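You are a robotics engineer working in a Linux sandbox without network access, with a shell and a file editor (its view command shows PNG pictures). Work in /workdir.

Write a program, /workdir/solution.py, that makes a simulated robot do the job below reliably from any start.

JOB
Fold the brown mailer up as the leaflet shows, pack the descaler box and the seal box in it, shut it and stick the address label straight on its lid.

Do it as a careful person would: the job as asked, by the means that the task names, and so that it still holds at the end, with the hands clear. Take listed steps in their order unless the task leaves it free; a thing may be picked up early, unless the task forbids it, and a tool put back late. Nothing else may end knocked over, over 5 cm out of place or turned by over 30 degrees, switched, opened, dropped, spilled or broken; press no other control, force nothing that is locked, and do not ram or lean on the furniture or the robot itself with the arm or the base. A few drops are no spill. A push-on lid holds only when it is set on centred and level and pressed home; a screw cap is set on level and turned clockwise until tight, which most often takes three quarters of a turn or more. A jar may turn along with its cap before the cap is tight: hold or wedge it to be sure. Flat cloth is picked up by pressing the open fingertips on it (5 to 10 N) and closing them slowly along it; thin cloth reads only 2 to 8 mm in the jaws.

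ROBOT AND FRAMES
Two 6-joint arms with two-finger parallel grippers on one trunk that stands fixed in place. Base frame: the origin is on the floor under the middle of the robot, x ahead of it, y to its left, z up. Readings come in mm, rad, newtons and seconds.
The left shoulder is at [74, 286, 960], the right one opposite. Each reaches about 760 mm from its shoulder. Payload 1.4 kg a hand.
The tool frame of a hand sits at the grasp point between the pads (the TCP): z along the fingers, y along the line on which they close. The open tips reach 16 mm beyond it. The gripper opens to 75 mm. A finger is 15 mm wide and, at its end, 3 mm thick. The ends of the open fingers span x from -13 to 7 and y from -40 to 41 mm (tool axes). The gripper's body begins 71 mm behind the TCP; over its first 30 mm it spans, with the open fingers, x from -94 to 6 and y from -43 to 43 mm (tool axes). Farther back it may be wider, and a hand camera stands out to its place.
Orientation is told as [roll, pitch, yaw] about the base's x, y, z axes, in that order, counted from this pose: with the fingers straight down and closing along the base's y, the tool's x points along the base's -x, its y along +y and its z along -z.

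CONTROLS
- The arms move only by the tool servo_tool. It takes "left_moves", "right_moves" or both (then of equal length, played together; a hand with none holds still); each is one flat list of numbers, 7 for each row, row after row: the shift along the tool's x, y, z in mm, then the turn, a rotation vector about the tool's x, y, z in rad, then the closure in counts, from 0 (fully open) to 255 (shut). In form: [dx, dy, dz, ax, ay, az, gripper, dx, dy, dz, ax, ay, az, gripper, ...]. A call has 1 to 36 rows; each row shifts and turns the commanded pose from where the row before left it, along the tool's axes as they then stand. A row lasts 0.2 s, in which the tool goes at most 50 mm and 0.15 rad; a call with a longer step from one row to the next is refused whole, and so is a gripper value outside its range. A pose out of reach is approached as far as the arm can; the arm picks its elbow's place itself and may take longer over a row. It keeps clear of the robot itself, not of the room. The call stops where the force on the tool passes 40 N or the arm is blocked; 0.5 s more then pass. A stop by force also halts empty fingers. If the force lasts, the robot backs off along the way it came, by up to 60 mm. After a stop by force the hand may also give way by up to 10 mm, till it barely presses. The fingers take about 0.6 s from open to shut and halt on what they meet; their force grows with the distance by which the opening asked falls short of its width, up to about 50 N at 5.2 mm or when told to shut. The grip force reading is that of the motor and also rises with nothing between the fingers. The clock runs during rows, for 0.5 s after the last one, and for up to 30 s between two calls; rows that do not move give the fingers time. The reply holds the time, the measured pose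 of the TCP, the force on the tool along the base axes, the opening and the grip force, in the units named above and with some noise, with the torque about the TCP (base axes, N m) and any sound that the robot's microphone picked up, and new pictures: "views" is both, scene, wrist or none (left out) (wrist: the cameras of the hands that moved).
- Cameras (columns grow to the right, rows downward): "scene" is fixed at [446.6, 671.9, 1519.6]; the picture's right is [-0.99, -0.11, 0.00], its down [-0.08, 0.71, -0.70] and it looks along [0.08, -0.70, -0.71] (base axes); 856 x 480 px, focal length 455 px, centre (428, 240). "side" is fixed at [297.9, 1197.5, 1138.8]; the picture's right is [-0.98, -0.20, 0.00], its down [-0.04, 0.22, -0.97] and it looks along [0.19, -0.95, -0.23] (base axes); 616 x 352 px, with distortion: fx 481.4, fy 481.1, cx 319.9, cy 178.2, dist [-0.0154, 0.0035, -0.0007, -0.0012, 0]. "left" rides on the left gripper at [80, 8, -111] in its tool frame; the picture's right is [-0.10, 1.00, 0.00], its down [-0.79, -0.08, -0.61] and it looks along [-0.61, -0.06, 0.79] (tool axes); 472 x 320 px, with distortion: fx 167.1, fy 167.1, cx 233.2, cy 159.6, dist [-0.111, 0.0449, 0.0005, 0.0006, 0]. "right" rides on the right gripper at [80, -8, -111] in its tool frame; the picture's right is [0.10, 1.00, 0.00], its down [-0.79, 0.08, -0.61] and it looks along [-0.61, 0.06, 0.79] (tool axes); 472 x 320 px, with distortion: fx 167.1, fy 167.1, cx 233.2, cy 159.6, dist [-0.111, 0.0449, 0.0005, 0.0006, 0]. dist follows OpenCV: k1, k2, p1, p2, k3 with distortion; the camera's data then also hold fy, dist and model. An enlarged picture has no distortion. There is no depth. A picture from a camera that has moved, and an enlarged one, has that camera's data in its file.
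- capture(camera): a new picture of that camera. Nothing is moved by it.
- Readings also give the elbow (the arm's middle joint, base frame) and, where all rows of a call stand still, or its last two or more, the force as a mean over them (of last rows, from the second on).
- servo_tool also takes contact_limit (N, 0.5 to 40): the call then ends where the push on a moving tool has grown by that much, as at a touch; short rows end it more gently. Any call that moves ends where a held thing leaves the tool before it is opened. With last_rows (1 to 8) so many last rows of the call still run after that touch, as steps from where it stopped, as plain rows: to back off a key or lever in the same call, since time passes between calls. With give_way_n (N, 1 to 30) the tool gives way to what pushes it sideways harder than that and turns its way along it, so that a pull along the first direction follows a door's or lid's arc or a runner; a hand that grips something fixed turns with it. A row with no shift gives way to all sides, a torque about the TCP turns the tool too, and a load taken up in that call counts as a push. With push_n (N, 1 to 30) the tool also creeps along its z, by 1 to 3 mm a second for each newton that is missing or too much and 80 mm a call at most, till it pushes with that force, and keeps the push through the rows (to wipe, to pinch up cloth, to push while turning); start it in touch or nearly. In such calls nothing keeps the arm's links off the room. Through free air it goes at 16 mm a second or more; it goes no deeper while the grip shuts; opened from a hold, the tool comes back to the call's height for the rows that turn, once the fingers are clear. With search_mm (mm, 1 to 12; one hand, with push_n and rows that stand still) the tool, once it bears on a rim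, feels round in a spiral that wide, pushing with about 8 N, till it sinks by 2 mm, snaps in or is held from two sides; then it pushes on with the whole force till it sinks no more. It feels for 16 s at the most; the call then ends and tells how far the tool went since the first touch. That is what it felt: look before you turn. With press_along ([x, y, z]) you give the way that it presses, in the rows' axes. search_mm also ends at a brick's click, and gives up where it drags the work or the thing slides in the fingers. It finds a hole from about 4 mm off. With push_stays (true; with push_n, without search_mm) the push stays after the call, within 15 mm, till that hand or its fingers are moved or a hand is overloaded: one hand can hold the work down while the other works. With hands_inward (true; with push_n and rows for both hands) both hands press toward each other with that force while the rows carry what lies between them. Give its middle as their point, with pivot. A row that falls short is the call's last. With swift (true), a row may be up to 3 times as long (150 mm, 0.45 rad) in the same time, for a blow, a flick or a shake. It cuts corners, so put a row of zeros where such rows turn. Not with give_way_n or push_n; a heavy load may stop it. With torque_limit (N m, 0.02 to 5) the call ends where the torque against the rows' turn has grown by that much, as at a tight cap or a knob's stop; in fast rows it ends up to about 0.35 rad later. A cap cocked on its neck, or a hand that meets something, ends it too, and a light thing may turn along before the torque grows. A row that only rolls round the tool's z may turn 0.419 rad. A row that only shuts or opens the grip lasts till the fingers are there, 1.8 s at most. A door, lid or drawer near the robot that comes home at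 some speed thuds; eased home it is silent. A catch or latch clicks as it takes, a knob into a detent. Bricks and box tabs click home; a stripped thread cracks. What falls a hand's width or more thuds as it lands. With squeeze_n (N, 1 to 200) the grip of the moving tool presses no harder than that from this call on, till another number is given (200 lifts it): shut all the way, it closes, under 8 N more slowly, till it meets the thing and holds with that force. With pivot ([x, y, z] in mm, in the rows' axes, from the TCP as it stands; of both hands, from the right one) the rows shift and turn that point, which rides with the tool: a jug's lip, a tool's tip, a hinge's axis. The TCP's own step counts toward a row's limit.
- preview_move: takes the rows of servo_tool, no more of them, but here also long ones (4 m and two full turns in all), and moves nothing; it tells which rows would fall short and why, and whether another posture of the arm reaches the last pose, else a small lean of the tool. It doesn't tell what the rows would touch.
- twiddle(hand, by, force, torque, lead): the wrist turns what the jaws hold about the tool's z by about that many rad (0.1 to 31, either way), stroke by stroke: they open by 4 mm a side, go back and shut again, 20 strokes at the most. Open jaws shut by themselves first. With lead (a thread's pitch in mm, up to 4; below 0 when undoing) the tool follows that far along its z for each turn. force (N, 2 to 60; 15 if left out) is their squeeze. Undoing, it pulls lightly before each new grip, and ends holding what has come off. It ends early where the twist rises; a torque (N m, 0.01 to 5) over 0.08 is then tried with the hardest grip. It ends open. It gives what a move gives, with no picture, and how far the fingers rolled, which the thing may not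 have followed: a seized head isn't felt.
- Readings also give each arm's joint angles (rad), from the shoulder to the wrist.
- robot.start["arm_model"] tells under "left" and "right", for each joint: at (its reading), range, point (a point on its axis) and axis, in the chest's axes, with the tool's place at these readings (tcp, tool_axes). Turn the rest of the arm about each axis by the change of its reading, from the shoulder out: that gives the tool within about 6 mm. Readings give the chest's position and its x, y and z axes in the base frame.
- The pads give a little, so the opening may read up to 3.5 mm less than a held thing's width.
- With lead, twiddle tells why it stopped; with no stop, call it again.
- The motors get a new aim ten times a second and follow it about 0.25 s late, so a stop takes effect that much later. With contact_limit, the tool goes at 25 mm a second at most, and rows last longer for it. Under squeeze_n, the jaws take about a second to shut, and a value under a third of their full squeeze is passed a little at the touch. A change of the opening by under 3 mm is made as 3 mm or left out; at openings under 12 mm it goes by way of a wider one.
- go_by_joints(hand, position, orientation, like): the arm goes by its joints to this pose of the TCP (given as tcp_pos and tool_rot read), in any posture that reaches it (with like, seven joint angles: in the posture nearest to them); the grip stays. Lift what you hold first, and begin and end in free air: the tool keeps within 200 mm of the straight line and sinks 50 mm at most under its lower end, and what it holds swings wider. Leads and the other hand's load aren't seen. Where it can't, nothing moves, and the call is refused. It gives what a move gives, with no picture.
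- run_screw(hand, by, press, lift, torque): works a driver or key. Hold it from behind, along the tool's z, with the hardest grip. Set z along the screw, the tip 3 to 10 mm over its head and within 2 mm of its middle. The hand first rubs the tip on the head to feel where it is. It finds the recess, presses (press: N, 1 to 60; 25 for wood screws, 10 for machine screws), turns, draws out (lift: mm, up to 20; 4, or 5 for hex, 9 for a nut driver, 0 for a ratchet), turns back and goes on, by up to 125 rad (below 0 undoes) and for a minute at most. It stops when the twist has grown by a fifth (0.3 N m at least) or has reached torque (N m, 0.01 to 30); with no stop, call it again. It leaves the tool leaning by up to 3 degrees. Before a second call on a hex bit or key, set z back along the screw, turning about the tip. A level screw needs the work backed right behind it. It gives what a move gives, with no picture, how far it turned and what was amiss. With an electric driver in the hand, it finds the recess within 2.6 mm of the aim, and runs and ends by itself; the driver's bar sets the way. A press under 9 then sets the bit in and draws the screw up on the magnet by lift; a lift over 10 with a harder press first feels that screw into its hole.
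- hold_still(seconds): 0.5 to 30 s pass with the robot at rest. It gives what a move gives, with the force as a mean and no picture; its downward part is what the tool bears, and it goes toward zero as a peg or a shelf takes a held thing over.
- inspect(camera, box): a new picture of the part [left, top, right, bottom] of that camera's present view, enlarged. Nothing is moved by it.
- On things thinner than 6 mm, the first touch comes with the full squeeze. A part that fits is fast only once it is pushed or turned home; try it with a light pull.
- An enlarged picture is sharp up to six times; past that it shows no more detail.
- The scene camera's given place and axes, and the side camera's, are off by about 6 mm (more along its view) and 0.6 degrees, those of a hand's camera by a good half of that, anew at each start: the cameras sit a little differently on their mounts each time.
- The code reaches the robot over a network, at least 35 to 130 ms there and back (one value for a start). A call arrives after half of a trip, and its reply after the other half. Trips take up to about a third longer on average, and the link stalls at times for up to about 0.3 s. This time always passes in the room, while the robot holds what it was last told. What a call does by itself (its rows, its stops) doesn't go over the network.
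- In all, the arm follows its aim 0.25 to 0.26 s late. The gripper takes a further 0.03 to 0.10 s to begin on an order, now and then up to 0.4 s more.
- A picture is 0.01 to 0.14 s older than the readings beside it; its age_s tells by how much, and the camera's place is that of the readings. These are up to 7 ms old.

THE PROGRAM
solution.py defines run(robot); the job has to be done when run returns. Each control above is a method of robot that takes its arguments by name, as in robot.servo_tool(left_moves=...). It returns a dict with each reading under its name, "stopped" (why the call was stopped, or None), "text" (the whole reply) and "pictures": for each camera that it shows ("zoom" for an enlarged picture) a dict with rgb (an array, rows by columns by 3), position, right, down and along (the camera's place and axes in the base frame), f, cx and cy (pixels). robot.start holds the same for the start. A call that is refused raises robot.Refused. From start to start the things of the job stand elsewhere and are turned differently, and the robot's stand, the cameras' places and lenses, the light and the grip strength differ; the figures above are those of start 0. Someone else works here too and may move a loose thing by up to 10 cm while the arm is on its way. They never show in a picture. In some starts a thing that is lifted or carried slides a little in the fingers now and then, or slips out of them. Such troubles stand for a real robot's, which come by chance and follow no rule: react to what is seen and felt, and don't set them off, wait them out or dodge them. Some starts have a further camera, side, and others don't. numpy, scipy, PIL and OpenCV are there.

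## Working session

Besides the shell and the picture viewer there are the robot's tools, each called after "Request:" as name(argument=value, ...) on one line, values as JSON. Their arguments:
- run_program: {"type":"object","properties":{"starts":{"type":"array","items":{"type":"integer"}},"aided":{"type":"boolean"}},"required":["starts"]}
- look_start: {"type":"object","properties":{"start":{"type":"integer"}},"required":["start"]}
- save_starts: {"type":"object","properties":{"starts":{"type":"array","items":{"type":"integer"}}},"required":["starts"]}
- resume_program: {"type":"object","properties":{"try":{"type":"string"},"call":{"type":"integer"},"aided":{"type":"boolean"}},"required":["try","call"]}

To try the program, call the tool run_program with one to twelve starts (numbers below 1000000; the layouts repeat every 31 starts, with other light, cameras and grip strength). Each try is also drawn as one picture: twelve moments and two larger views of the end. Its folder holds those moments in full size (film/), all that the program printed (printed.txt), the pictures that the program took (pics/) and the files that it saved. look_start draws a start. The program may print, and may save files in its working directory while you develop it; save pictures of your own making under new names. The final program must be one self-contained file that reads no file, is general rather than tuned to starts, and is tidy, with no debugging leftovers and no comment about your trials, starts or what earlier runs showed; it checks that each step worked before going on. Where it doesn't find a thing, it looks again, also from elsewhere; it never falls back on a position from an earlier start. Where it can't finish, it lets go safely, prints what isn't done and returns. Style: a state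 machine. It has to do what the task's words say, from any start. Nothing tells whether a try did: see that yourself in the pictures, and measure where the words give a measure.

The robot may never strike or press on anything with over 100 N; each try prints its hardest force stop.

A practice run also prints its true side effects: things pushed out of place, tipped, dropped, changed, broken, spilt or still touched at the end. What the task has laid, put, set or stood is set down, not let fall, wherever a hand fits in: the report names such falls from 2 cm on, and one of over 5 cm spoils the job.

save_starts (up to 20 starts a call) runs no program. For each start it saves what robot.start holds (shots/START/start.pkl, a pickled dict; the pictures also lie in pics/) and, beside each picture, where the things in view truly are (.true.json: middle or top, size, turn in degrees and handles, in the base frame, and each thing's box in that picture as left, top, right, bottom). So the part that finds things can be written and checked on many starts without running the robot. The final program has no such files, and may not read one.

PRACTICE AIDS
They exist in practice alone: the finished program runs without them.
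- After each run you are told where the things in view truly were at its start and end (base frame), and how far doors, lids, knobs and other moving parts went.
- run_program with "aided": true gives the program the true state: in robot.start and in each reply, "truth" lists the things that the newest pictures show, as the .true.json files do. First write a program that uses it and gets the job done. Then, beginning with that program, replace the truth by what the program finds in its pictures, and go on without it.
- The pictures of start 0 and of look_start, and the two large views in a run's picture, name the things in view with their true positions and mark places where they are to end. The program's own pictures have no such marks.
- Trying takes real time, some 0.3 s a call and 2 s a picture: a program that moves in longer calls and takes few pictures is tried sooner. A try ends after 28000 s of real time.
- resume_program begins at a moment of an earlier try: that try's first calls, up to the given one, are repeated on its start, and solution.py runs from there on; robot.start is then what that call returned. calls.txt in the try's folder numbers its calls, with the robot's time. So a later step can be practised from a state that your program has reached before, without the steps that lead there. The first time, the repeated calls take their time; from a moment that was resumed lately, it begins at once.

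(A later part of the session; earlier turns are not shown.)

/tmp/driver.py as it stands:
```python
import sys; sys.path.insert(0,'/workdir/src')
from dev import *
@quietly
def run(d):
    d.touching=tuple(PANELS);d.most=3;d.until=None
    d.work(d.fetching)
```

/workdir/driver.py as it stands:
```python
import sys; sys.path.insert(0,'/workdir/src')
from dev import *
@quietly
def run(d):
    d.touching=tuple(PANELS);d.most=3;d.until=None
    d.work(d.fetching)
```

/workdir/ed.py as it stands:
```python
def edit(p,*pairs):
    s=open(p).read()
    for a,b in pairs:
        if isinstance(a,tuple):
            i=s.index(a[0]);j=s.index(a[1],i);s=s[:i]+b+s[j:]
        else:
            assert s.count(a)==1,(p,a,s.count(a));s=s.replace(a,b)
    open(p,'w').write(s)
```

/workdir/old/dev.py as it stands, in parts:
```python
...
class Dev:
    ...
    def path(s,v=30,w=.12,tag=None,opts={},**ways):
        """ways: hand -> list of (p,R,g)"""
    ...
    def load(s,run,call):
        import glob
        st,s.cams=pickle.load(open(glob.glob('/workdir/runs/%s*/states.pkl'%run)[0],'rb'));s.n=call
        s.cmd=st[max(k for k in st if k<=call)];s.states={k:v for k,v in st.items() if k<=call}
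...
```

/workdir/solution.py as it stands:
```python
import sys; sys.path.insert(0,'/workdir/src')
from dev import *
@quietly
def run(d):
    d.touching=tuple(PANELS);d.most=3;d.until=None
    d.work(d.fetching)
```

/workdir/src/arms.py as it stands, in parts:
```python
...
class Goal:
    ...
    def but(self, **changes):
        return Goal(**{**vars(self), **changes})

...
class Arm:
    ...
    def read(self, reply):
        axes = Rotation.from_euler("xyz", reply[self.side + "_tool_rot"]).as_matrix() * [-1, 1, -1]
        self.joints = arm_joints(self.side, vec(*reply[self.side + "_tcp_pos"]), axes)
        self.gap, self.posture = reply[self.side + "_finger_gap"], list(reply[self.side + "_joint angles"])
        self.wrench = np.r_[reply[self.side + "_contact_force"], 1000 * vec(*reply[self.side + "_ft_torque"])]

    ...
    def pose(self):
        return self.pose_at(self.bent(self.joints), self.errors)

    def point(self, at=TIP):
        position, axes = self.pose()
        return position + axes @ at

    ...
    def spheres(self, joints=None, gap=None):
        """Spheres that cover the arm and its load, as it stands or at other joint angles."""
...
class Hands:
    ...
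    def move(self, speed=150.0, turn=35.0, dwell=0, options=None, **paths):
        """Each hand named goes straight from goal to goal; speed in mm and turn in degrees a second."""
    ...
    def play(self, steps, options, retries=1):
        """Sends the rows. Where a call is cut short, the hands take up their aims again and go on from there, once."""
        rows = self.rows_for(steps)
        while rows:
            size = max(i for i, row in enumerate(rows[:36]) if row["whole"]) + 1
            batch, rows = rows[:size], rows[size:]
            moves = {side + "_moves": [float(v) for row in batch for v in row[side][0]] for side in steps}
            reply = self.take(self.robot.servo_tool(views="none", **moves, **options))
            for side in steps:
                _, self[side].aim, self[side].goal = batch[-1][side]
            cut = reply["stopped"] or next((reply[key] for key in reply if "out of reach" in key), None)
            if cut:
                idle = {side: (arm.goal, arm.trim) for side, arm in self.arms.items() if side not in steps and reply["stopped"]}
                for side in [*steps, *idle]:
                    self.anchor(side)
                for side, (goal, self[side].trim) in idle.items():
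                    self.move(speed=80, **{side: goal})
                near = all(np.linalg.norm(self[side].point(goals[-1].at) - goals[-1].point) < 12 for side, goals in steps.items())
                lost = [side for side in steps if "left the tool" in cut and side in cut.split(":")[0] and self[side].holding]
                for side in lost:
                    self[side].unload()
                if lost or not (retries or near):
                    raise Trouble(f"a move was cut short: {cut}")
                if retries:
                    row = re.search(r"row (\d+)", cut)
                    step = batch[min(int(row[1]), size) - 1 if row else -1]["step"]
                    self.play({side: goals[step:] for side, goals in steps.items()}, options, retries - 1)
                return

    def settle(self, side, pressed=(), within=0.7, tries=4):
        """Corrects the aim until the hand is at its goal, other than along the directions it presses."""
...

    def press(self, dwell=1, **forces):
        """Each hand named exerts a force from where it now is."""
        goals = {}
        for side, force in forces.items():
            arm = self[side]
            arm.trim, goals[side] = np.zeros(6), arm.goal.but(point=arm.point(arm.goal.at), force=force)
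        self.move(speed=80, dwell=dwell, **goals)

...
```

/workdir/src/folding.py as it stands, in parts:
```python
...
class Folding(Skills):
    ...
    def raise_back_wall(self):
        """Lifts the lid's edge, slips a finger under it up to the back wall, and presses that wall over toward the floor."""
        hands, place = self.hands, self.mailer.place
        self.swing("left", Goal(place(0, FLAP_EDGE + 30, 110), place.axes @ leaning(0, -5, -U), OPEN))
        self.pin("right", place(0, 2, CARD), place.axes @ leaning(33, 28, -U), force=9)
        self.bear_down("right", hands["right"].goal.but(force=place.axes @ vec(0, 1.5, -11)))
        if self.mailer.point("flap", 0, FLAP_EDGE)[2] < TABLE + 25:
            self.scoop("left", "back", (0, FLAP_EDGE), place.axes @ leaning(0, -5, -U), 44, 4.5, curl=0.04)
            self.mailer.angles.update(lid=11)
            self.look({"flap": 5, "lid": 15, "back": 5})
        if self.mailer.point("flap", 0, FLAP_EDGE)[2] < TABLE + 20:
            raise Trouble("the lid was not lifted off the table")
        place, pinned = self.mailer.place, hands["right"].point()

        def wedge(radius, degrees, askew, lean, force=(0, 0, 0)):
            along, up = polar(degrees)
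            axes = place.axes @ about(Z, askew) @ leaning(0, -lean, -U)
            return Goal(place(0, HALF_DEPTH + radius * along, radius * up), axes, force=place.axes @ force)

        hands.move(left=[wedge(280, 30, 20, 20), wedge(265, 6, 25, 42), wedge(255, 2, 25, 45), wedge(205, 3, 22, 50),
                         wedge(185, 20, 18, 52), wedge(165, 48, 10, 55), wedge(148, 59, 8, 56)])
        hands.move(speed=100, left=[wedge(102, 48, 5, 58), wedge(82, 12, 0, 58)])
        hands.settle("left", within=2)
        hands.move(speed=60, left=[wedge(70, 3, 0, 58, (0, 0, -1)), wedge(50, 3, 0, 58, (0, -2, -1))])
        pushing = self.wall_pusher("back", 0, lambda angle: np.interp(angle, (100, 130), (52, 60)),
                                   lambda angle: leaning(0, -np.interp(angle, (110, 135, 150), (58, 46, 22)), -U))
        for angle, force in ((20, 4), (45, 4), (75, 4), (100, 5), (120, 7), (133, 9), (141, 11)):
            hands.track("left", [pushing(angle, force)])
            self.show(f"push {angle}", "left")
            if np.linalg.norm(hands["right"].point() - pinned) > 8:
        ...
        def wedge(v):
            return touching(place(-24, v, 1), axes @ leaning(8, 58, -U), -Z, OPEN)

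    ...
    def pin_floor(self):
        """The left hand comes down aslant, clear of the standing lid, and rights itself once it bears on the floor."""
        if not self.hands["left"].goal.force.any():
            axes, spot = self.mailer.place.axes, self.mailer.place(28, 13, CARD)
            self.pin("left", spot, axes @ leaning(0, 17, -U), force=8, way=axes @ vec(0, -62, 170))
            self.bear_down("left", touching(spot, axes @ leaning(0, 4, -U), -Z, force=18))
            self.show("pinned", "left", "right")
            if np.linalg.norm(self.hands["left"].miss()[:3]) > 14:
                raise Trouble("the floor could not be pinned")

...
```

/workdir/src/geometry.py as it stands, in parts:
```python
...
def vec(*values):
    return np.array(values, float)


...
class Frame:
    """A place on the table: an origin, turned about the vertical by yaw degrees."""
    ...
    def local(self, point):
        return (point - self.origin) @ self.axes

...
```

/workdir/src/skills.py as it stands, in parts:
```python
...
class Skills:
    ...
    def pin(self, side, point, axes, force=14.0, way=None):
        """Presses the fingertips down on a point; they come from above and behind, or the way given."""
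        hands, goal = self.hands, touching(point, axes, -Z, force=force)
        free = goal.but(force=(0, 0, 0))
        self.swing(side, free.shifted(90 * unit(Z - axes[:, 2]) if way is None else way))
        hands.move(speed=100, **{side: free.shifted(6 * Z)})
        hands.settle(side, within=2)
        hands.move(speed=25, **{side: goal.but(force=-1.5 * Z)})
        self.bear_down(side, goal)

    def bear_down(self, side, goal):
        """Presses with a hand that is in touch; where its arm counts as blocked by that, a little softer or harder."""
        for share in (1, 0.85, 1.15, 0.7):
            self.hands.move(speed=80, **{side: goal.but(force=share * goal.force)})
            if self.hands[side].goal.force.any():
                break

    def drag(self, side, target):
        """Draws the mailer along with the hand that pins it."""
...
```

```bash
cd /workdir; grep -n "bear_down" src/*.py; cat > /tmp/e.py <<'E'
from ed import edit
edit('src/skills.py',
('''        self.bear_down(side, goal)

    def bear_down(self, side, goal):
        """Presses with a hand that is in touch; where its arm counts as blocked by that, a little softer or harder."""
        for share in (1, 0.85, 1.15, 0.7):
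            self.hands.move(speed=80, **{side: goal.but(force=share * goal.force)})
            if self.hands[side].goal.force.any():
                break
''','''        hands.bear_down(side, goal)
'''))
edit('src/arms.py',
('''                    self.move(speed=80, **{side: goal})
                near''','''                    self.bear_down(side, goal)
                near'''),
('''    def press(self, dwell=1, **forces):''','''    def bear_down(self, side, goal):
        """Takes a hand to a goal close by; where its arm counts as blocked by the force, it presses a little softer or harder."""
        for share in (1, 0.85, 1.15, 0.7):
            self.move(speed=80, **{side: goal.but(force=share * goal.force)})
            if self[side].goal.force.any() == goal.force.any():
                break

    def press(self, dwell=1, **forces):'''))
edit('src/folding.py',
('self.bear_down("right", hands','hands.bear_down("right", hands'),
('self.bear_down("left", touching','self.hands.bear_down("left", touching'),
('''        hands.move(left=[wedge(280, 30, 20, 20), wedge(265, 6, 25, 42), wedge(255, 2, 25, 45), wedge(205, 3, 22, 50),
                         wedge(185, 20, 18, 52), wedge(165, 48, 10, 55), wedge(148, 59, 8, 56)])
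''','''        hands.move(left=[wedge(280, 30, 20, 20), wedge(265, 6, 25, 42)])
        hands.settle("left", within=2, tries=2)
        hands.move(speed=50, left=wedge(255, 2, 25, 45))
        hands["left"].trim = np.zeros(6)
        hands.move(left=[wedge(205, 3, 22, 50), wedge(185, 20, 18, 52), wedge(165, 48, 10, 55), wedge(148, 59, 8, 56)])
'''))
E
cat > /tmp/t.py <<'E'
import pickle,sys,glob,re
sys.path.insert(0,'/workdir/src')
from dev import *
# state of the left tip at the stop in start 105, in true coordinates
n,st,arms,ey=pickle.load(open('/workdir/runs/120_start105/cp_raising_back.pkl','rb'))
a=arms['left'];W=pickle.load(open('/workdir/runs/120_start105/wrench.pkl','rb'))
for k,h,aim,j,w in W:
    if k in(153,154) and h=='left':
        a.joints=j;a.aim=aim;p,ax=a.pose();pl=Frame(391.3,262.5,10.8)
        print(k,pl.local(a.point()),[ (pl.local(p+ax@vec(x,0,16))).round(1) for x in(-7,7)], 'spheres low',(a.spheres()[:,2]-a.spheres()[:,3]).min()-740, a.errors[6:9], np.degrees(a.errors[:6]))
E
python3 /tmp/t.py
```

```text
src/folding.py:100:        self.bear_down("right", hands["right"].goal.but(force=place.axes @ vec(0, 1.5, -11)))
src/folding.py:173:            self.bear_down("left", touching(spot, axes @ leaning(0, 4, -U), -Z, force=18))
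src/skills.py:174:        self.bear_down(side, goal)
src/skills.py:176:    def bear_down(self, side, goal):
153 [  0.3 209.7 155.3] [array([  7.3, 209.7, 155.3]), array([ -6.7, 209.7, 155.4])] spheres low 149.08975364936703 [ 0.5  1.1 -1.4] [-0.2  0.7 -0.2  2.7  0.7  1.1]
154 [ -0.6 273.6   6.1] [array([  5.8, 276.4,   5.9]), array([ -7. , 270.9,   6.3])] spheres low -0.9098739527124735 [ 0.5  1.1 -1.4] [-0.2  0.7 -0.2  2.7  0.7  1.1]
```

```bash
cd /workdir; python3 - <<'E'
s=open('/tmp/e.py').read()
a=s.index("""'''        hands.move(left=[wedge(280, 30, 20, 20), wedge(265, 6, 25, 42)])""")
s=s[:a]+"""'''        hands.move(left=[wedge(280, 30, 20, 20), wedge(265, 6, 25, 42)])
        hands.move(speed=90, left=[wedge(255, 2.5, 25, 45), wedge(205, 5, 22, 50)])
        hands.move(left=[wedge(185, 20, 18, 52), wedge(165, 48, 10, 55), wedge(148, 59, 8, 56)])
'''))
"""
open('/tmp/e.py','w').write(s)
E
PYTHONPATH=. python3 /tmp/e.py; sed -n 93,125p src/folding.py; cp driver.py solution.py; python3 mock.py 7 2>&1 | tail -1; python3 build.py; wc solution.py; python3 -m pyflakes solution.py 2>&1 | head; head -40 solution.py; grep -n -E 'self\.(show|note|snap|mark|note_look|note_trouble)\(' solution.py | head
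```

```text
                break

    def raise_back_wall(self):
        """Lifts the lid's edge, slips a finger under it up to the back wall, and presses that wall over toward the floor."""
        hands, place = self.hands, self.mailer.place
        self.swing("left", Goal(place(0, FLAP_EDGE + 30, 110), place.axes @ leaning(0, -5, -U), OPEN))
        self.pin("right", place(0, 2, CARD), place.axes @ leaning(33, 28, -U), force=9)
        hands.bear_down("right", hands["right"].goal.but(force=place.axes @ vec(0, 1.5, -11)))
        if self.mailer.point("flap", 0, FLAP_EDGE)[2] < TABLE + 25:
            self.scoop("left", "back", (0, FLAP_EDGE), place.axes @ leaning(0, -5, -U), 44, 4.5, curl=0.04)
            self.mailer.angles.update(lid=11)
            self.look({"flap": 5, "lid": 15, "back": 5})
        if self.mailer.point("flap", 0, FLAP_EDGE)[2] < TABLE + 20:
            raise Trouble("the lid was not lifted off the table")
        place, pinned = self.mailer.place, hands["right"].point()

        def wedge(radius, degrees, askew, lean, force=(0, 0, 0)):
            along, up = polar(degrees)
            axes = place.axes @ about(Z, askew) @ leaning(0, -lean, -U)
            return Goal(place(0, HALF_DEPTH + radius * along, radius * up), axes, force=place.axes @ force)

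        hands.move(left=[wedge(280, 30, 20, 20), wedge(265, 6, 25, 42)])
        hands.move(speed=90, left=[wedge(255, 2.5, 25, 45), wedge(205, 5, 22, 50)])
        hands.move(left=[wedge(185, 20, 18, 52), wedge(165, 48, 10, 55), wedge(148, 59, 8, 56)])
        hands.move(speed=100, left=[wedge(102, 48, 5, 58), wedge(82, 12, 0, 58)])
        hands.settle("left", within=2)
        hands.move(speed=60, left=[wedge(70, 3, 0, 58, (0, 0, -1)), wedge(50, 3, 0, 58, (0, -2, -1))])
        pushing = self.wall_pusher("back", 0, lambda angle: np.interp(angle, (100, 130), (52, 60)),
                                   lambda angle: leaning(0, -np.interp(angle, (110, 135, 150), (58, 46, 22)), -U))
        for angle, force in ((20, 4), (45, 4), (75, 4), (100, 5), (120, 7), (133, 9), (141, 11)):
            hands.track("left", [pushing(angle, force)])
            self.show(f"push {angle}", "left")
            if np.linalg.norm(hands["right"].point() - pinned) > 8:
mock done []
2652 lines
  2651  16303 140506 solution.py
python3.13: No module named pyflakes
"""Folds the mailer, packs both cartons, shuts the lid and sticks the label on it.

The arms are first measured against the flat blank, so that all later moves are made in true coordinates.
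The steps are the states of Job, at the end of this file.
"""
import re
from collections import Counter
from itertools import product

import cv2
import numpy as np
from scipy.ndimage import gaussian_filter1d, map_coordinates
from scipy.optimize import least_squares
from scipy.spatial.transform import Rotation

# ---------------------------------------------------------------- geometry (mm, N; degrees where named so)

TABLE = 740.0
X, Y, Z = np.eye(3)


def vec(*values):
    return np.array(values, float)


def unit(v):
    return np.asarray(v, float) / np.linalg.norm(v)


def rotation(vector):
    return cv2.Rodrigues(np.array(vector, float))[0]


def rotation_vector(matrix):
    return Rotation.from_matrix(matrix).as_rotvec()


def about(axis, degrees):
    return rotation(unit(axis) * np.radians(degrees))
```

Request:
run_program(starts=[116,117,118,119,120,121,122,123,124,125,126,127], aided=false)

```text
start 116: the program ran to its end; ended at 1485 s after 874 calls; force stops 0; side effects: none; picture: runs/121_start116/film.png
truly, at the start (base frame, mm): brown mailer middle [410.0, 26.0, 741.0], turned -87.0 degrees; descaler box middle [571.0, -425.0, 762.0], turned -18.0 degrees; brown mailer inside top [414.0, 27.0, 743.0], turned -87.0 degrees; seal box middle [598.0, -344.0, 761.0], turned -18.0 degrees; address label middle [628.0, -251.0, 827.0], turned -18.0 degrees; brown mailer front wall middle [317.0, 22.0, 741.0], turned to 0.0 degrees (shut 90.0, open 0.0); brown mailer right front ear middle [325.0, -101.0, 741.0], turned to -0.0 degrees (shut 90.0, open 0.0); brown mailer left front ear middle [312.0, 144.0, 741.0], turned to -0.0 degrees (shut 90.0, open 0.0); brown mailer right outer wall middle [417.0, -103.0, 741.0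], turned to 0.0 degrees (shut 90.0, open 0.0); brown mailer left outer wall middle [403.0, 156.0, 741.0], turned to 0.0 degrees (shut 90.0, open 0.0); brown mailer right wall top middle [419.0, -138.0, 741.0], turned to 0.0 degrees (shut 90.0, open 0.0); brown mailer left wall top middle [401.0, 191.0, 741.0], turned to 0.0 degrees (shut 90.0, open 0.0); brown mailer back wall middle [503.0, 31.0, 741.0], turned to -0.0 degrees (shut 90.0, open 0.0); brown mailer right inner wall middle [420.0, -173.0, 741.0], turned to 0.0 degrees (shut 90.0, open 0.0); brown mailer left inner wall middle [400.0, 225.0, 741.0], turned to 0.0 degrees (shut 90.0, open 0.0); brown mailer right back ear middle [508.0, -91.0, 741.0], turned to 0.0 degrees (shut 90.0, open 0.0)
truly, at the end (base frame, mm): brown mailer middle [368.0, 201.0, 741.0], turned -85.0 degrees; descaler box middle [376.0, 233.0, 753.0], turned 6.0 degrees; brown mailer inside top [372.0, 201.0, 743.0], turned -85.0 degrees; seal box middle [391.0, 171.0, 752.0], turned 6.0 degrees; address label middle [369.0, 187.0, 804.0], turned 95.0 degrees
truly, parts that move: brown mailer front wall turns from 90 (shut) to 0 (open) degrees: 0 at the start, 0 to 136.9 on the way, 89.4 at the end; brown mailer right front ear turns from 90 (shut) to 0 (open) degrees: -0 at the start, -3.7 to 152.1 on the way, 89.5 at the end; brown mailer left front ear turns from 90 (shut) to 0 (open) degrees: -0 at the start, -3.7 to 148.9 on the way, 89.5 at the end; brown mailer right outer wall turns from 90 (shut) to 0 (open) degrees: 0 at the start, 0 to 90.4 on the way, 89.6 at the end; brown mailer left outer wall turns from 90 (shut) to 0 (open) degrees: 0 at the start, 0 to 90.4 on the way, 89.6 at the end; brown mailer right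 wall top turns from 90 (shut) to 0 (open) degrees: 0 at the start, 0 to 99.4 on the way, 82.9 at the end; brown mailer left wall top turns from 90 (shut) to 0 (open) degrees: 0 at the start, 0 to 98.9 on the way, 80.9 at the end; brown mailer back wall turns from 90 (shut) to 0 (open) degrees: -0 at the start, -0 to 163.1 on the way, 91 at the end

start 117: the program ran to its end; ended at 1456 s after 874 calls; force stops 0; side effects: none; picture: runs/121_start117/film.png
truly, at the start (base frame, mm): brown mailer middle [321.0, 112.0, 741.0], turned -62.0 degrees; descaler box middle [507.0, -272.0, 762.0], turned 80.0 degrees; brown mailer inside top [324.0, 114.0, 743.0], turned -62.0 degrees; seal box middle [423.0, -257.0, 761.0], turned 80.0 degrees; address label middle [327.0, -239.0, 827.0], turned 80.0 degrees; brown mailer front wall middle [239.0, 69.0, 741.0], turned to 0.0 degrees (shut 90.0, open 0.0); brown mailer right front ear middle [297.0, -39.0, 741.0], turned to -0.0 degrees (shut 90.0, open 0.0); brown mailer right outer wall middle [382.0, -3.0, 741.0], turned to 0.0 degrees (shut 90.0, open 0.0); brown mailer left front ear middle [182.0, 177.0, 741.0], turned to -0.0 degrees (shut 90.0, open 0.0); brown mailer right wall top middle [398.0, -34.0, 741.0], turned to 0.0 degrees (shut 90.0, open 0.0); brown mailer back wall middle [403.0, 156.0, 741.0], turned to -0.0 degrees (shut 90.0, open 0.0); brown mailer left outer wall middle [260.0, 227.0, 741.0], turned to 0.0 degrees (shut 90.0, open 0.0); brown mailer right back ear middle [459.0, 47.0, 741.0], turned to 0.0 degrees (shut 90.0, open 0.0); brown mailer right inner wall middle [414.0, -64.0, 741.0], turned to 0.0 degrees (shut 90.0, open 0.0); brown mailer left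 wall top middle [244.0, 258.0, 741.0], turned to 0.0 degrees (shut 90.0, open 0.0); brown mailer left back ear middle [344.0, 263.0, 741.0], turned to 0.0 degrees (shut 90.0, open 0.0)
truly, at the end (base frame, mm): brown mailer middle [377.0, 197.0, 741.0], turned -86.0 degrees; descaler box middle [386.0, 227.0, 753.0], turned 5.0 degrees; brown mailer inside top [381.0, 197.0, 743.0], turned -86.0 degrees; seal box middle [401.0, 164.0, 752.0], turned 3.0 degrees; address label middle [372.0, 189.0, 804.0], turned 96.0 degrees; label feeder middle [289.0, -232.0, 789.0], turned 80.0 degrees; service pack board middle [393.0, -251.0, 746.0], turned 80.0 degrees
truly, parts that move: brown mailer front wall turns from 90 (shut) to 0 (open) degrees: 0 at the start, 0 to 137.1 on the way, 89.4 at the end; brown mailer right front ear turns from 90 (shut) to 0 (open) degrees: -0 at the start, -4.1 to 150.9 on the way, 89.5 at the end; brown mailer right outer wall turns from 90 (shut) to 0 (open) degrees: 0 at the start, 0 to 90.4 on the way, 89.6 at the end; brown mailer left front ear turns from 90 (shut) to 0 (open) degrees: -0 at the start, -4.1 to 151 on the way, 89.5 at the end; brown mailer right wall top turns from 90 (shut) to 0 (open) degrees: 0 at the start, -0.1 to 99.1 on the way, 81.6 at the end; brown mailer back wall turns from 90 (shut) to 0 (open) degrees: -0 at the start, -0 to 162.7 on the way, 91 at the end; brown mailer left outer wall turns from 90 (shut) to 0 (open) degrees: 0 at the start, 0 to 90.4 on the way, 89.6 at the end; brown mailer right back ear turns from 90 (shut) to 0 (open) degrees: 0 at the start, -78.4 to 149.6 on the way, 89.6 at the end

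start 118: the program ran to its end; ended at 1465 s after 888 calls; force stops 0; side effects: none; picture: runs/121_start118/film.png
truly, at the start (base frame, mm): brown mailer middle [429.0, 240.0, 741.0], turned -69.0 degrees; descaler box middle [540.0, -184.0, 762.0], turned 80.0 degrees; brown mailer inside top [433.0, 242.0, 743.0], turned -69.0 degrees; seal box middle [457.0, -169.0, 761.0], turned 80.0 degrees; address label middle [360.0, -152.0, 827.0], turned 80.0 degrees; brown mailer front wall middle [342.0, 207.0, 741.0], turned to 0.0 degrees (shut 90.0, open 0.0); brown mailer right front ear middle [388.0, 93.0, 741.0], turned to -0.0 degrees (shut 90.0, open 0.0); brown mailer right outer wall middle [476.0, 119.0, 741.0], turned to 0.0 degrees (shut 90.0, open 0.0); brown mailer left front ear middle [299.0, 321.0, 741.0], turned to -0.0 degrees (shut 90.0, open 0.0); brown mailer right wall top middle [489.0, 87.0, 741.0], turned to 0.0 degrees (shut 90.0, open 0.0); brown mailer right inner wall middle [501.0, 55.0, 741.0], turned to 0.0 degrees (shut 90.0, open 0.0); brown mailer left outer wall middle [382.0, 362.0, 741.0], turned to 0.0 degrees (shut 90.0, open 0.0); label feeder middle [323.0, -145.0, 789.0], turned 80.0 degrees; brown mailer back wall middle [516.0, 274.0, 741.0], turned to -0.0 degrees (shut 90.0, open 0.0); brown mailer right back ear middle [559.0, 160.0, 741.0], turned to 0.0 degrees (shut 90.0, open 0.0); brown mailer left wall top middle [369.0, 394.0, 741.0], turned to 0.0 degrees (shut 90.0, open 0.0)
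truly, at the end (base frame, mm): brown mailer middle [368.0, 191.0, 741.0], turned -85.0 degrees; descaler box middle [377.0, 222.0, 753.0], turned 5.0 degrees; brown mailer inside top [372.0, 191.0, 743.0], turned -85.0 degrees; seal box middle [393.0, 161.0, 752.0], turned 5.0 degrees; address label middle [370.0, 179.0, 804.0], turned 96.0 degrees; label feeder middle [323.0, -145.0, 789.0], turned 80.0 degrees
truly, parts that move: brown mailer front wall turns from 90 (shut) to 0 (open) degrees: 0 at the start, 0 to 137.1 on the way, 89.4 at the end; brown mailer right front ear turns from 90 (shut) to 0 (open) degrees: -0 at the start, -4.1 to 150.9 on the way, 89.6 at the end; brown mailer right outer wall turns from 90 (shut) to 0 (open) degrees: 0 at the start, 0 to 90.4 on the way, 89.7 at the end; brown mailer left front ear turns from 90 (shut) to 0 (open) degrees: -0 at the start, -4.1 to 148.8 on the way, 89.5 at the end; brown mailer right wall top turns from 90 (shut) to 0 (open) degrees: 0 at the start, 0 to 80.8 on the way, 78.3 at the end; brown mailer right inner wall turns from 90 (shut) to 0 (open) degrees: 0 at the start, 0 to 110.3 on the way, 100.9 at the end; brown mailer left outer wall turns from 90 (shut) to 0 (open) degrees: 0 at the start, -2.2 to 90.4 on the way, 89.6 at the end; brown mailer back wall turns from 90 (shut) to 0 (open) degrees: -0 at the start, -0 to 162.9 on the way, 91 at the end

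start 119: the program ran to its end; ended at 1555 s after 903 calls; force stops 0; side effects: none; picture: runs/121_start119/film.png
truly, at the start (base frame, mm): brown mailer middle [347.0, 263.0, 741.0], turned -36.0 degrees; descaler box middle [313.0, -269.0, 762.0], turned -20.0 degrees; brown mailer inside top [349.0, 266.0, 743.0], turned -36.0 degrees; seal box middle [342.0, -189.0, 761.0], turned -20.0 degrees; address label middle [375.0, -97.0, 827.0], turned -20.0 degrees; label feeder middle [388.0, -61.0, 789.0], turned -20.0 degrees; service pack board middle [352.0, -161.0, 746.0], turned -20.0 degrees; brown mailer front wall middle [291.0, 188.0, 741.0], turned to 0.0 degrees (shut 90.0, open 0.0); brown mailer right outer wall middle [451.0, 186.0, 741.0], turned to 0.0 degrees (shut 90.0, open 0.0); brown mailer right front ear middle [390.0, 116.0, 741.0], turned to -0.0 degrees (shut 90.0, open 0.0); brown mailer back wall middle [402.0, 338.0, 741.0], turned to -0.0 degrees (shut 90.0, open 0.0); brown mailer right wall top middle [479.0, 165.0, 741.0], turned to 0.0 degrees (shut 90.0, open 0.0); brown mailer right back ear middle [500.0, 264.0, 741.0], turned to 0.0 degrees (shut 90.0, open 0.0); brown mailer right inner wall middle [507.0, 145.0, 741.0], turned to 0.0 degrees (shut 90.0, open 0.0); brown mailer left outer wall middle [242.0, 340.0, 741.0], turned to 0.0 degrees (shut 90.0, open 0.0); brown mailer left front ear middle [194.0, 262.0, 741.0], turned to -0.0 degrees (shut 90.0, open 0.0)
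truly, at the end (base frame, mm): brown mailer middle [371.0, 195.0, 741.0], turned -86.0 degrees; descaler box middle [370.0, 221.0, 753.0], turned 7.0 degrees; brown mailer inside top [375.0, 196.0, 743.0], turned -86.0 degrees; seal box middle [396.0, 164.0, 752.0], turned 4.0 degrees; address label middle [364.0, 178.0, 804.0], turned 95.0 degrees; service pack board middle [353.0, -161.0, 746.0], turned -20.0 degrees
truly, parts that move: brown mailer front wall turns from 90 (shut) to 0 (open) degrees: 0 at the start, 0 to 137.3 on the way, 89.4 at the end; brown mailer right outer wall turns from 90 (shut) to 0 (open) degrees: 0 at the start, 0 to 90.4 on the way, 89.6 at the end; brown mailer right front ear turns from 90 (shut) to 0 (open) degrees: -0 at the start, -4.6 to 147.9 on the way, 89.5 at the end; brown mailer back wall turns from 90 (shut) to 0 (open) degrees: -0 at the start, -0 to 162.8 on the way, 91 at the end; brown mailer right wall top turns from 90 (shut) to 0 (open) degrees: 0 at the start, 0 to 99.2 on the way, 86 at the end; brown mailer right back ear turns from 90 (shut) to 0 (open) degrees: 0 at the start, -78.4 to 149.6 on the way, 89.6 at the end; brown mailer right inner wall turns from 90 (shut) to 0 (open) degrees: 0 at the start, 0 to 112.1 on the way, 93.3 at the end; brown mailer left outer wall turns from 90 (shut) to 0 (open) degrees: 0 at the start, 0 to 90.4 on the way, 89.6 at the end

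start 120: the program ran to its end; ended at 1541 s after 897 calls; force stops 0; side effects: none; picture: runs/121_start120/film.png
truly, at the start (base frame, mm): brown mailer middle [300.0, 240.0, 741.0], turned -92.0 degrees; descaler box middle [237.0, -182.0, 762.0], turned -74.0 degrees; brown mailer inside top [304.0, 240.0, 743.0], turned -92.0 degrees; seal box middle [318.0, -158.0, 761.0], turned -74.0 degrees; address label middle [412.0, -131.0, 827.0], turned -74.0 degrees; service pack board middle [347.0, -150.0, 746.0], turned -74.0 degrees; brown mailer right inner wall middle [294.0, 41.0, 741.0], turned to 0.0 degrees (shut 90.0, open 0.0); label feeder middle [449.0, -121.0, 789.0], turned -74.0 degrees; brown mailer right wall top middle [295.0, 75.0, 741.0], turned to 0.0 degrees (shut 90.0, open 0.0); brown mailer right outer wall middle [296.0, 110.0, 741.0], turned to 0.0 degrees (shut 90.0, open 0.0); brown mailer right back ear middle [388.0, 115.0, 741.0], turned to 0.0 degrees (shut 90.0, open 0.0); brown mailer right front ear middle [204.0, 120.0, 741.0], turned to -0.0 degrees (shut 90.0, open 0.0); brown mailer back wall middle [393.0, 237.0, 741.0], turned to -0.0 degrees (shut 90.0, open 0.0); brown mailer front wall middle [207.0, 243.0, 741.0], turned to 0.0 degrees (shut 90.0, open 0.0); brown mailer right lid wing middle [482.0, 124.0, 741.0], turned to 0.0 degrees (shut 90.0, open 0.0); brown mailer lid middle [484.0, 234.0, 741.0], turned to -0.0 degrees (shut 90.0, open 0.0)
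truly, at the end (base frame, mm): brown mailer middle [392.0, 193.0, 741.0], turned -86.0 degrees; descaler box middle [404.0, 225.0, 753.0], turned -176.0 degrees; brown mailer inside top [396.0, 194.0, 743.0], turned -86.0 degrees; seal box middle [417.0, 165.0, 752.0], turned -176.0 degrees; address label middle [399.0, 184.0, 804.0], turned -85.0 degrees; service pack board middle [347.0, -150.0, 746.0], turned -74.0 degrees
truly, parts that move: brown mailer right inner wall turns from 90 (shut) to 0 (open) degrees: 0 at the start, -2.5 to 104.4 on the way, 94.3 at the end; brown mailer right wall top turns from 90 (shut) to 0 (open) degrees: 0 at the start, 0 to 99.2 on the way, 85.1 at the end; brown mailer right outer wall turns from 90 (shut) to 0 (open) degrees: 0 at the start, 0 to 90.4 on the way, 89.6 at the end; brown mailer right back ear turns from 90 (shut) to 0 (open) degrees: 0 at the start, -69.3 to 148.1 on the way, 89.6 at the end; brown mailer right front ear turns from 90 (shut) to 0 (open) degrees: -0 at the start, -5 to 155 on the way, 89.5 at the end; brown mailer back wall turns from 90 (shut) to 0 (open) degrees: -0 at the start, -0 to 160.7 on the way, 91.2 at the end; brown mailer front wall turns from 90 (shut) to 0 (open) degrees: 0 at the start, 0 to 137.4 on the way, 89.2 at the end; brown mailer right lid wing turns from 90 (shut) to 0 (open) degrees: 0 at the start, -2 to 172 on the way, 90.4 at the end

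start 121: the program ran to its end; ended at 1368 s after 852 calls; force stops 0; side effects: none; picture: runs/121_start121/film.png
truly, at the start (base frame, mm): brown mailer middle [446.0, 269.0, 741.0], turned -50.0 degrees; descaler box middle [588.0, -54.0, 762.0], turned 171.0 degrees; brown mailer inside top [449.0, 271.0, 743.0], turned -50.0 degrees; seal box middle [575.0, -138.0, 761.0], turned 171.0 degrees; address label middle [559.0, -235.0, 827.0], turned 171.0 degrees; brown mailer front wall middle [374.0, 209.0, 741.0], turned to 0.0 degrees (shut 90.0, open 0.0); brown mailer left front ear middle [297.0, 304.0, 741.0], turned to -0.0 degrees (shut 90.0, open 0.0); brown mailer right front ear middle [453.0, 116.0, 741.0], turned to -0.0 degrees (shut 90.0, open 0.0); brown mailer left outer wall middle [362.0, 369.0, 741.0], turned to 0.0 degrees (shut 90.0, open 0.0); brown mailer right outer wall middle [529.0, 169.0, 741.0], turned to 0.0 degrees (shut 90.0, open 0.0); brown mailer left wall top middle [340.0, 395.0, 741.0], turned to 0.0 degrees (shut 90.0, open 0.0); label feeder middle [553.0, -273.0, 789.0], turned 171.0 degrees; brown mailer right wall top middle [551.0, 142.0, 741.0], turned to 0.0 degrees (shut 90.0, open 0.0); brown mailer left inner wall middle [318.0, 422.0, 741.0], turned to 0.0 degrees (shut 90.0, open 0.0); brown mailer back wall middle [517.0, 328.0, 741.0], turned to -0.0 degrees (shut 90.0, open 0.0); brown mailer right inner wall middle [573.0, 116.0, 741.0], turned to 0.0 degrees (shut 90.0, open 0.0)
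truly, at the end (base frame, mm): brown mailer middle [368.0, 203.0, 741.0], turned -85.0 degrees; descaler box middle [376.0, 233.0, 753.0], turned -174.0 degrees; brown mailer inside top [372.0, 204.0, 743.0], turned -85.0 degrees; seal box middle [393.0, 174.0, 752.0], turned -175.0 degrees; address label middle [374.0, 189.0, 804.0], turned -85.0 degrees; brown mailer left wall top middle [360.0, 298.0, 805.0], turned to 86.3 degrees (shut 90.0, open 0.0); brown mailer left front ear middle [326.0, 295.0, 772.0], turned to 89.5 degrees (shut 90.0, open 0.0); brown mailer left outer wall middle [360.0, 301.0, 773.0], turned to 89.6 degrees (shut 90.0, open 0.0); brown mailer left inner wall middle [360.0, 294.0, 774.0], turned to 93.1 degrees (shut 90.0, open 0.0); brown mailer left lid wing middle [361.0, 290.0, 779.0], turned to 90.2 degrees (shut 90.0, open 0.0); brown mailer left back ear middle [393.0, 301.0, 771.0], turned to 89.6 degrees (shut 90.0, open 0.0); label feeder middle [553.0, -273.0, 789.0], turned 171.0 degrees
truly, parts that move: brown mailer front wall turns from 90 (shut) to 0 (open) degrees: 0 at the start, 0 to 136.3 on the way, 89.3 at the end; brown mailer left front ear turns from 90 (shut) to 0 (open) degrees: -0 at the start, -3.1 to 149.8 on the way, 89.5 at the end; brown mailer right front ear turns from 90 (shut) to 0 (open) degrees: -0 at the start, -3.1 to 151.6 on the way, 89.5 at the end; brown mailer left outer wall turns from 90 (shut) to 0 (open) degrees: 0 at the start, 0 to 90.4 on the way, 89.6 at the end; brown mailer right outer wall turns from 90 (shut) to 0 (open) degrees: 0 at the start, 0 to 90.4 on the way, 89.6 at the end; brown mailer left wall top turns from 90 (shut) to 0 (open) degrees: 0 at the start, 0 to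 99.4 on the way, 86.3 at the end; brown mailer right wall top turns from 90 (shut) to 0 (open) degrees: 0 at the start, 0 to 82.6 on the way, 80.6 at the end; brown mailer left inner wall turns from 90 (shut) to 0 (open) degrees: 0 at the start, -0.8 to 111 on the way, 93.1 at the end

start 122: the program ran to its end; ended at 1442 s after 868 calls; force stops 0; side effects: none; picture: runs/121_start122/film.png
truly, at the start (base frame, mm): brown mailer middle [316.0, 225.0, 741.0], turned -98.0 degrees; descaler box middle [587.0, -184.0, 762.0], turned 76.0 degrees; brown mailer inside top [320.0, 225.0, 743.0], turned -98.0 degrees; seal box middle [504.0, -162.0, 761.0], turned 76.0 degrees; address label middle [409.0, -138.0, 827.0], turned 76.0 degrees; brown mailer right outer wall middle [297.0, 97.0, 741.0], turned to 0.0 degrees (shut 90.0, open 0.0); brown mailer front wall middle [224.0, 239.0, 741.0], turned to 0.0 degrees (shut 90.0, open 0.0); brown mailer right front ear middle [208.0, 118.0, 741.0], turned to -0.0 degrees (shut 90.0, open 0.0); brown mailer right wall top middle [292.0, 62.0, 741.0], turned to 0.0 degrees (shut 90.0, open 0.0); brown mailer back wall middle [408.0, 212.0, 741.0], turned to -0.0 degrees (shut 90.0, open 0.0); brown mailer right back ear middle [389.0, 91.0, 741.0], turned to 0.0 degrees (shut 90.0, open 0.0); brown mailer right inner wall middle [287.0, 28.0, 741.0], turned to 0.0 degrees (shut 90.0, open 0.0); brown mailer left outer wall middle [335.0, 354.0, 741.0], turned to 0.0 degrees (shut 90.0, open 0.0); brown mailer left front ear middle [243.0, 360.0, 741.0], turned to -0.0 degrees (shut 90.0, open 0.0); brown mailer left back ear middle [425.0, 333.0, 741.0], turned to 0.0 degrees (shut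 90.0, open 0.0); brown mailer lid middle [499.0, 198.0, 741.0], turned to 0.0 degrees (shut 90.0, open 0.0)
truly, at the end (base frame, mm): brown mailer middle [377.0, 200.0, 741.0], turned -87.0 degrees; descaler box middle [387.0, 230.0, 753.0], turned 4.0 degrees; brown mailer inside top [381.0, 200.0, 743.0], turned -87.0 degrees; seal box middle [400.0, 166.0, 752.0], turned 3.0 degrees; address label middle [375.0, 188.0, 804.0], turned 90.0 degrees; brown mailer left front ear middle [338.0, 293.0, 772.0], turned to 89.5 degrees (shut 90.0, open 0.0); label feeder middle [373.0, -129.0, 789.0], turned 76.0 degrees; brown mailer left wall top middle [372.0, 295.0, 805.0], turned to 82.7 degrees (shut 90.0, open 0.0)
truly, parts that move: brown mailer right outer wall turns from 90 (shut) to 0 (open) degrees: 0 at the start, 0 to 90.4 on the way, 89.6 at the end; brown mailer front wall turns from 90 (shut) to 0 (open) degrees: 0 at the start, 0 to 136.1 on the way, 89.3 at the end; brown mailer right front ear turns from 90 (shut) to 0 (open) degrees: -0 at the start, -2.7 to 147.7 on the way, 89.5 at the end; brown mailer right wall top turns from 90 (shut) to 0 (open) degrees: 0 at the start, 0 to 99.4 on the way, 82.5 at the end; brown mailer back wall turns from 90 (shut) to 0 (open) degrees: -0 at the start, -0 to 162.4 on the way, 91.1 at the end; brown mailer right back ear turns from 90 (shut) to 0 (open) degrees: 0 at the start, -76.3 to 150.2 on the way, 89.6 at the end; brown mailer right inner wall turns from 90 (shut) to 0 (open) degrees: 0 at the start, -2.3 to 111 on the way, 96.8 at the end; brown mailer left outer wall turns from 90 (shut) to 0 (open) degrees: 0 at the start, -0.1 to 90.4 on the way, 89.6 at the end

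start 123: the program ran to its end; ended at 868 s after 485 calls; force stops 1, the hardest at 40 N; side effects: none; picture: runs/121_start123/film.png
truly, at the start (base frame, mm): brown mailer middle [379.0, 241.0, 741.0], turned -41.0 degrees; descaler box middle [391.0, -250.0, 762.0], turned -35.0 degrees; brown mailer inside top [381.0, 244.0, 743.0], turned -41.0 degrees; seal box middle [440.0, -181.0, 761.0], turned -35.0 degrees; address label middle [496.0, -101.0, 827.0], turned -35.0 degrees; brown mailer front wall middle [318.0, 170.0, 741.0], turned to 0.0 degrees (shut 90.0, open 0.0); brown mailer left outer wall middle [280.0, 326.0, 741.0], turned to 0.0 degrees (shut 90.0, open 0.0); brown mailer back wall middle [440.0, 311.0, 741.0], turned to -0.0 degrees (shut 90.0, open 0.0); brown mailer left front ear middle [226.0, 251.0, 741.0], turned to -0.0 degrees (shut 90.0, open 0.0); brown mailer right outer wall middle [477.0, 156.0, 741.0], turned to 0.0 degrees (shut 90.0, open 0.0); brown mailer right front ear middle [412.0, 91.0, 741.0], turned to -0.0 degrees (shut 90.0, open 0.0); brown mailer left wall top middle [254.0, 348.0, 741.0], turned to 0.0 degrees (shut 90.0, open 0.0); brown mailer left back ear middle [346.0, 390.0, 741.0], turned to 0.0 degrees (shut 90.0, open 0.0); brown mailer right back ear middle [531.0, 230.0, 741.0], turned to 0.0 degrees (shut 90.0, open 0.0); brown mailer right wall top middle [504.0, 133.0, 741.0], turned to 0.0 degrees (shut 90.0, open 0.0); brown mailer left inner wall middle [228.0, 371.0, 741.0], turned to 0.0 degrees (shut 90.0, open 0.0)
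truly, at the end (base frame, mm): brown mailer middle [385.0, 249.0, 741.0], turned -79.0 degrees; descaler box middle [391.0, -249.0, 762.0], turned -35.0 degrees; brown mailer inside top [389.0, 250.0, 743.0], turned -79.0 degrees; seal box middle [440.0, -180.0, 761.0], turned -35.0 degrees; address label middle [497.0, -100.0, 827.0], turned -36.0 degrees; brown mailer left front ear middle [293.0, 356.0, 770.0], turned to -1.1 degrees (shut 90.0, open 0.0); brown mailer left inner wall middle [349.0, 445.0, 743.0], turned to 0.4 degrees (shut 90.0, open 0.0); brown mailer left wall top middle [355.0, 411.0, 742.0], turned to 0.7 degrees (shut 90.0, open 0.0)
truly, parts that move: brown mailer front wall turns from 90 (shut) to 0 (open) degrees: 0 at the start, 0 to 136.7 on the way, 72.3 at the end; brown mailer left outer wall turns from 90 (shut) to 0 (open) degrees: 0 at the start, 0 to 3.9 on the way, 0.2 at the end; brown mailer back wall turns from 90 (shut) to 0 (open) degrees: -0 at the start, -0 to 163.1 on the way, 89.2 at the end; brown mailer left front ear turns from 90 (shut) to 0 (open) degrees: -0 at the start, -3.7 to 1.3 on the way, -1.1 at the end; brown mailer right outer wall turns from 90 (shut) to 0 (open) degrees: 0 at the start, 0 to 90.4 on the way, 49.2 at the end; brown mailer right front ear turns from 90 (shut) to 0 (open) degrees: -0 at the start, -3.7 to 146.8 on the way, 80.5 at the end; brown mailer left wall top turns from 90 (shut) to 0 (open) degrees: 0 at the start, 0 to 0.8 on the way, 0.7 at the end; brown mailer left back ear turns from 90 (shut) to 0 (open) degrees: 0 at the start, -78.8 to 0 on the way, -44.1 at the end
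Trouble in rolling right side: the right tabs did not click
Trouble in rolling right side: the right hand was caught in rolling the wall
Trouble in rolling right side: the right hand was caught in rolling the wall
Trouble in rolling right side: the right hand was caught in rolling the wall
Not done: rolling right side, and the steps after it

start 124: the program ran to its end; ended at 1480 s after 887 calls; force stops 0; side effects: none; picture: runs/121_start124/film.png
truly, at the start (base frame, mm): brown mailer middle [424.0, 114.0, 741.0], turned -85.0 degrees; descaler box middle [561.0, -416.0, 762.0], turned -18.0 degrees; brown mailer inside top [428.0, 115.0, 743.0], turned -85.0 degrees; seal box middle [586.0, -335.0, 761.0], turned -18.0 degrees; address label middle [616.0, -241.0, 827.0], turned -18.0 degrees; brown mailer right front ear middle [345.0, -16.0, 741.0], turned to -0.0 degrees (shut 90.0, open 0.0); brown mailer front wall middle [332.0, 106.0, 741.0], turned to 0.0 degrees (shut 90.0, open 0.0); brown mailer right outer wall middle [437.0, -15.0, 741.0], turned to 0.0 degrees (shut 90.0, open 0.0); brown mailer right wall top middle [440.0, -50.0, 741.0], turned to 0.0 degrees (shut 90.0, open 0.0); brown mailer left front ear middle [321.0, 228.0, 741.0], turned to -0.0 degrees (shut 90.0, open 0.0); brown mailer right inner wall middle [443.0, -84.0, 741.0], turned to 0.0 degrees (shut 90.0, open 0.0); brown mailer left outer wall middle [412.0, 244.0, 741.0], turned to 0.0 degrees (shut 90.0, open 0.0); brown mailer right back ear middle [527.0, 1.0, 741.0], turned to 0.0 degrees (shut 90.0, open 0.0); brown mailer back wall middle [517.0, 123.0, 741.0], turned to -0.0 degrees (shut 90.0, open 0.0); brown mailer left wall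 top middle [408.0, 279.0, 741.0], turned to 0.0 degrees (shut 90.0, open 0.0); brown mailer left inner wall middle [405.0, 313.0, 741.0], turned to 0.0 degrees (shut 90.0, open 0.0)
truly, at the end (base frame, mm): brown mailer middle [377.0, 203.0, 741.0], turned -84.0 degrees; descaler box middle [380.0, 232.0, 753.0], turned 7.0 degrees; brown mailer inside top [381.0, 203.0, 743.0], turned -84.0 degrees; seal box middle [399.0, 170.0, 752.0], turned 6.0 degrees; address label middle [377.0, 191.0, 804.0], turned 96.0 degrees
truly, parts that move: brown mailer right front ear turns from 90 (shut) to 0 (open) degrees: -0 at the start, -3.1 to 149.8 on the way, 89.5 at the end; brown mailer front wall turns from 90 (shut) to 0 (open) degrees: 0 at the start, 0 to 136.4 on the way, 89.3 at the end; brown mailer right outer wall turns from 90 (shut) to 0 (open) degrees: 0 at the start, 0 to 90.4 on the way, 89.6 at the end; brown mailer right wall top turns from 90 (shut) to 0 (open) degrees: 0 at the start, 0 to 84.2 on the way, 81.9 at the end; brown mailer left front ear turns from 90 (shut) to 0 (open) degrees: -0 at the start, -3.1 to 150 on the way, 89.5 at the end; brown mailer right inner wall turns from 90 (shut) to 0 (open) degrees: 0 at the start, 0 to 111.8 on the way, 97.4 at the end; brown mailer left outer wall turns from 90 (shut) to 0 (open) degrees: 0 at the start, 0 to 90.4 on the way, 89.6 at the end; brown mailer right back ear turns from 90 (shut) to 0 (open) degrees: 0 at the start, -78.8 to 148.5 on the way, 89.6 at the end

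start 125: the program ran to its end; ended at 1415 s after 871 calls; force stops 0; side effects: none; picture: runs/121_start125/film.png
truly, at the start (base frame, mm): brown mailer middle [410.0, 231.0, 741.0], turned -63.0 degrees; descaler box middle [424.0, -114.0, 762.0], turned -139.0 degrees; brown mailer inside top [414.0, 232.0, 743.0], turned -63.0 degrees; seal box middle [480.0, -178.0, 761.0], turned -139.0 degrees; address label middle [543.0, -253.0, 827.0], turned -139.0 degrees; brown mailer front wall middle [327.0, 189.0, 741.0], turned to 0.0 degrees (shut 90.0, open 0.0); brown mailer right front ear middle [383.0, 80.0, 741.0], turned to -0.0 degrees (shut 90.0, open 0.0); brown mailer left front ear middle [273.0, 299.0, 741.0], turned to -0.0 degrees (shut 90.0, open 0.0); brown mailer right outer wall middle [468.0, 114.0, 741.0], turned to 0.0 degrees (shut 90.0, open 0.0); brown mailer right wall top middle [484.0, 83.0, 741.0], turned to 0.0 degrees (shut 90.0, open 0.0); brown mailer left outer wall middle [352.0, 347.0, 741.0], turned to 0.0 degrees (shut 90.0, open 0.0); brown mailer right inner wall middle [499.0, 53.0, 741.0], turned to 0.0 degrees (shut 90.0, open 0.0); brown mailer back wall middle [493.0, 272.0, 741.0], turned to -0.0 degrees (shut 90.0, open 0.0); brown mailer left wall top middle [336.0, 378.0, 741.0], turned to 0.0 degrees (shut 90.0, open 0.0); brown mailer right back ear middle [547.0, 162.0, 741.0], turned to 0.0 degrees (shut 90.0, open 0.0); brown mailer left inner wall middle [321.0, 409.0, 741.0], turned to 0.0 degrees (shut 90.0, open 0.0)
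truly, at the end (base frame, mm): brown mailer middle [383.0, 200.0, 741.0], turned -85.0 degrees; descaler box middle [391.0, 232.0, 753.0], turned -173.0 degrees; brown mailer inside top [387.0, 200.0, 743.0], turned -85.0 degrees; seal box middle [408.0, 169.0, 752.0], turned -175.0 degrees; address label middle [385.0, 187.0, 804.0], turned -86.0 degrees; brown mailer left wall top middle [374.0, 294.0, 805.0], turned to 84.6 degrees (shut 90.0, open 0.0); brown mailer left front ear middle [340.0, 291.0, 772.0], turned to 89.5 degrees (shut 90.0, open 0.0); brown mailer left outer wall middle [374.0, 298.0, 773.0], turned to 89.6 degrees (shut 90.0, open 0.0); brown mailer left lid wing middle [375.0, 286.0, 779.0], turned to 90.5 degrees (shut 90.0, open 0.0); brown mailer left inner wall middle [375.0, 291.0, 774.0], turned to 94.7 degrees (shut 90.0, open 0.0); brown mailer left back ear middle [408.0, 297.0, 771.0], turned to 89.6 degrees (shut 90.0, open 0.0); brown mailer lid middle [383.0, 200.0, 802.0], turned to 91.0 degrees (shut 90.0, open 0.0); brown mailer front wall middle [321.0, 194.0, 773.0], turned to 89.2 degrees (shut 90.0, open 0.0); brown mailer tuck flap middle [324.0, 194.0, 772.0], turned to 88.6 degrees (shut 90.0, open 0.0); brown mailer back wall middle [444.0, 205.0, 773.0], turned to 91.2 degrees (shut 90.0, open 0.0); brown mailer right wall top middle [392.0, 105.0, 805.0], turned to 86.6 degrees (shut 90.0, open 0.0)
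truly, parts that move: brown mailer front wall turns from 90 (shut) to 0 (open) degrees: 0 at the start, 0 to 136.2 on the way, 89.2 at the end; brown mailer right front ear turns from 90 (shut) to 0 (open) degrees: -0 at the start, -2.7 to 152.4 on the way, 89.5 at the end; brown mailer left front ear turns from 90 (shut) to 0 (open) degrees: -0 at the start, -2.7 to 152.1 on the way, 89.5 at the end; brown mailer right outer wall turns from 90 (shut) to 0 (open) degrees: 0 at the start, 0 to 90.4 on the way, 89.6 at the end; brown mailer right wall top turns from 90 (shut) to 0 (open) degrees: 0 at the start, 0 to 99.2 on the way, 86.6 at the end; brown mailer left outer wall turns from 90 (shut) to 0 (open) degrees: 0 at the start, -0.2 to 90.4 on the way, 89.6 at the end; brown mailer right inner wall turns from 90 (shut) to 0 (open) degrees: 0 at the start, 0 to 104.2 on the way, 92.7 at the end; brown mailer back wall turns from 90 (shut) to 0 (open) degrees: -0 at the start, -0 to 161.1 on the way, 91.2 at the end

start 126: the program ran to its end; ended at 1401 s after 870 calls; force stops 0; side effects: none; picture: runs/121_start126/film.png
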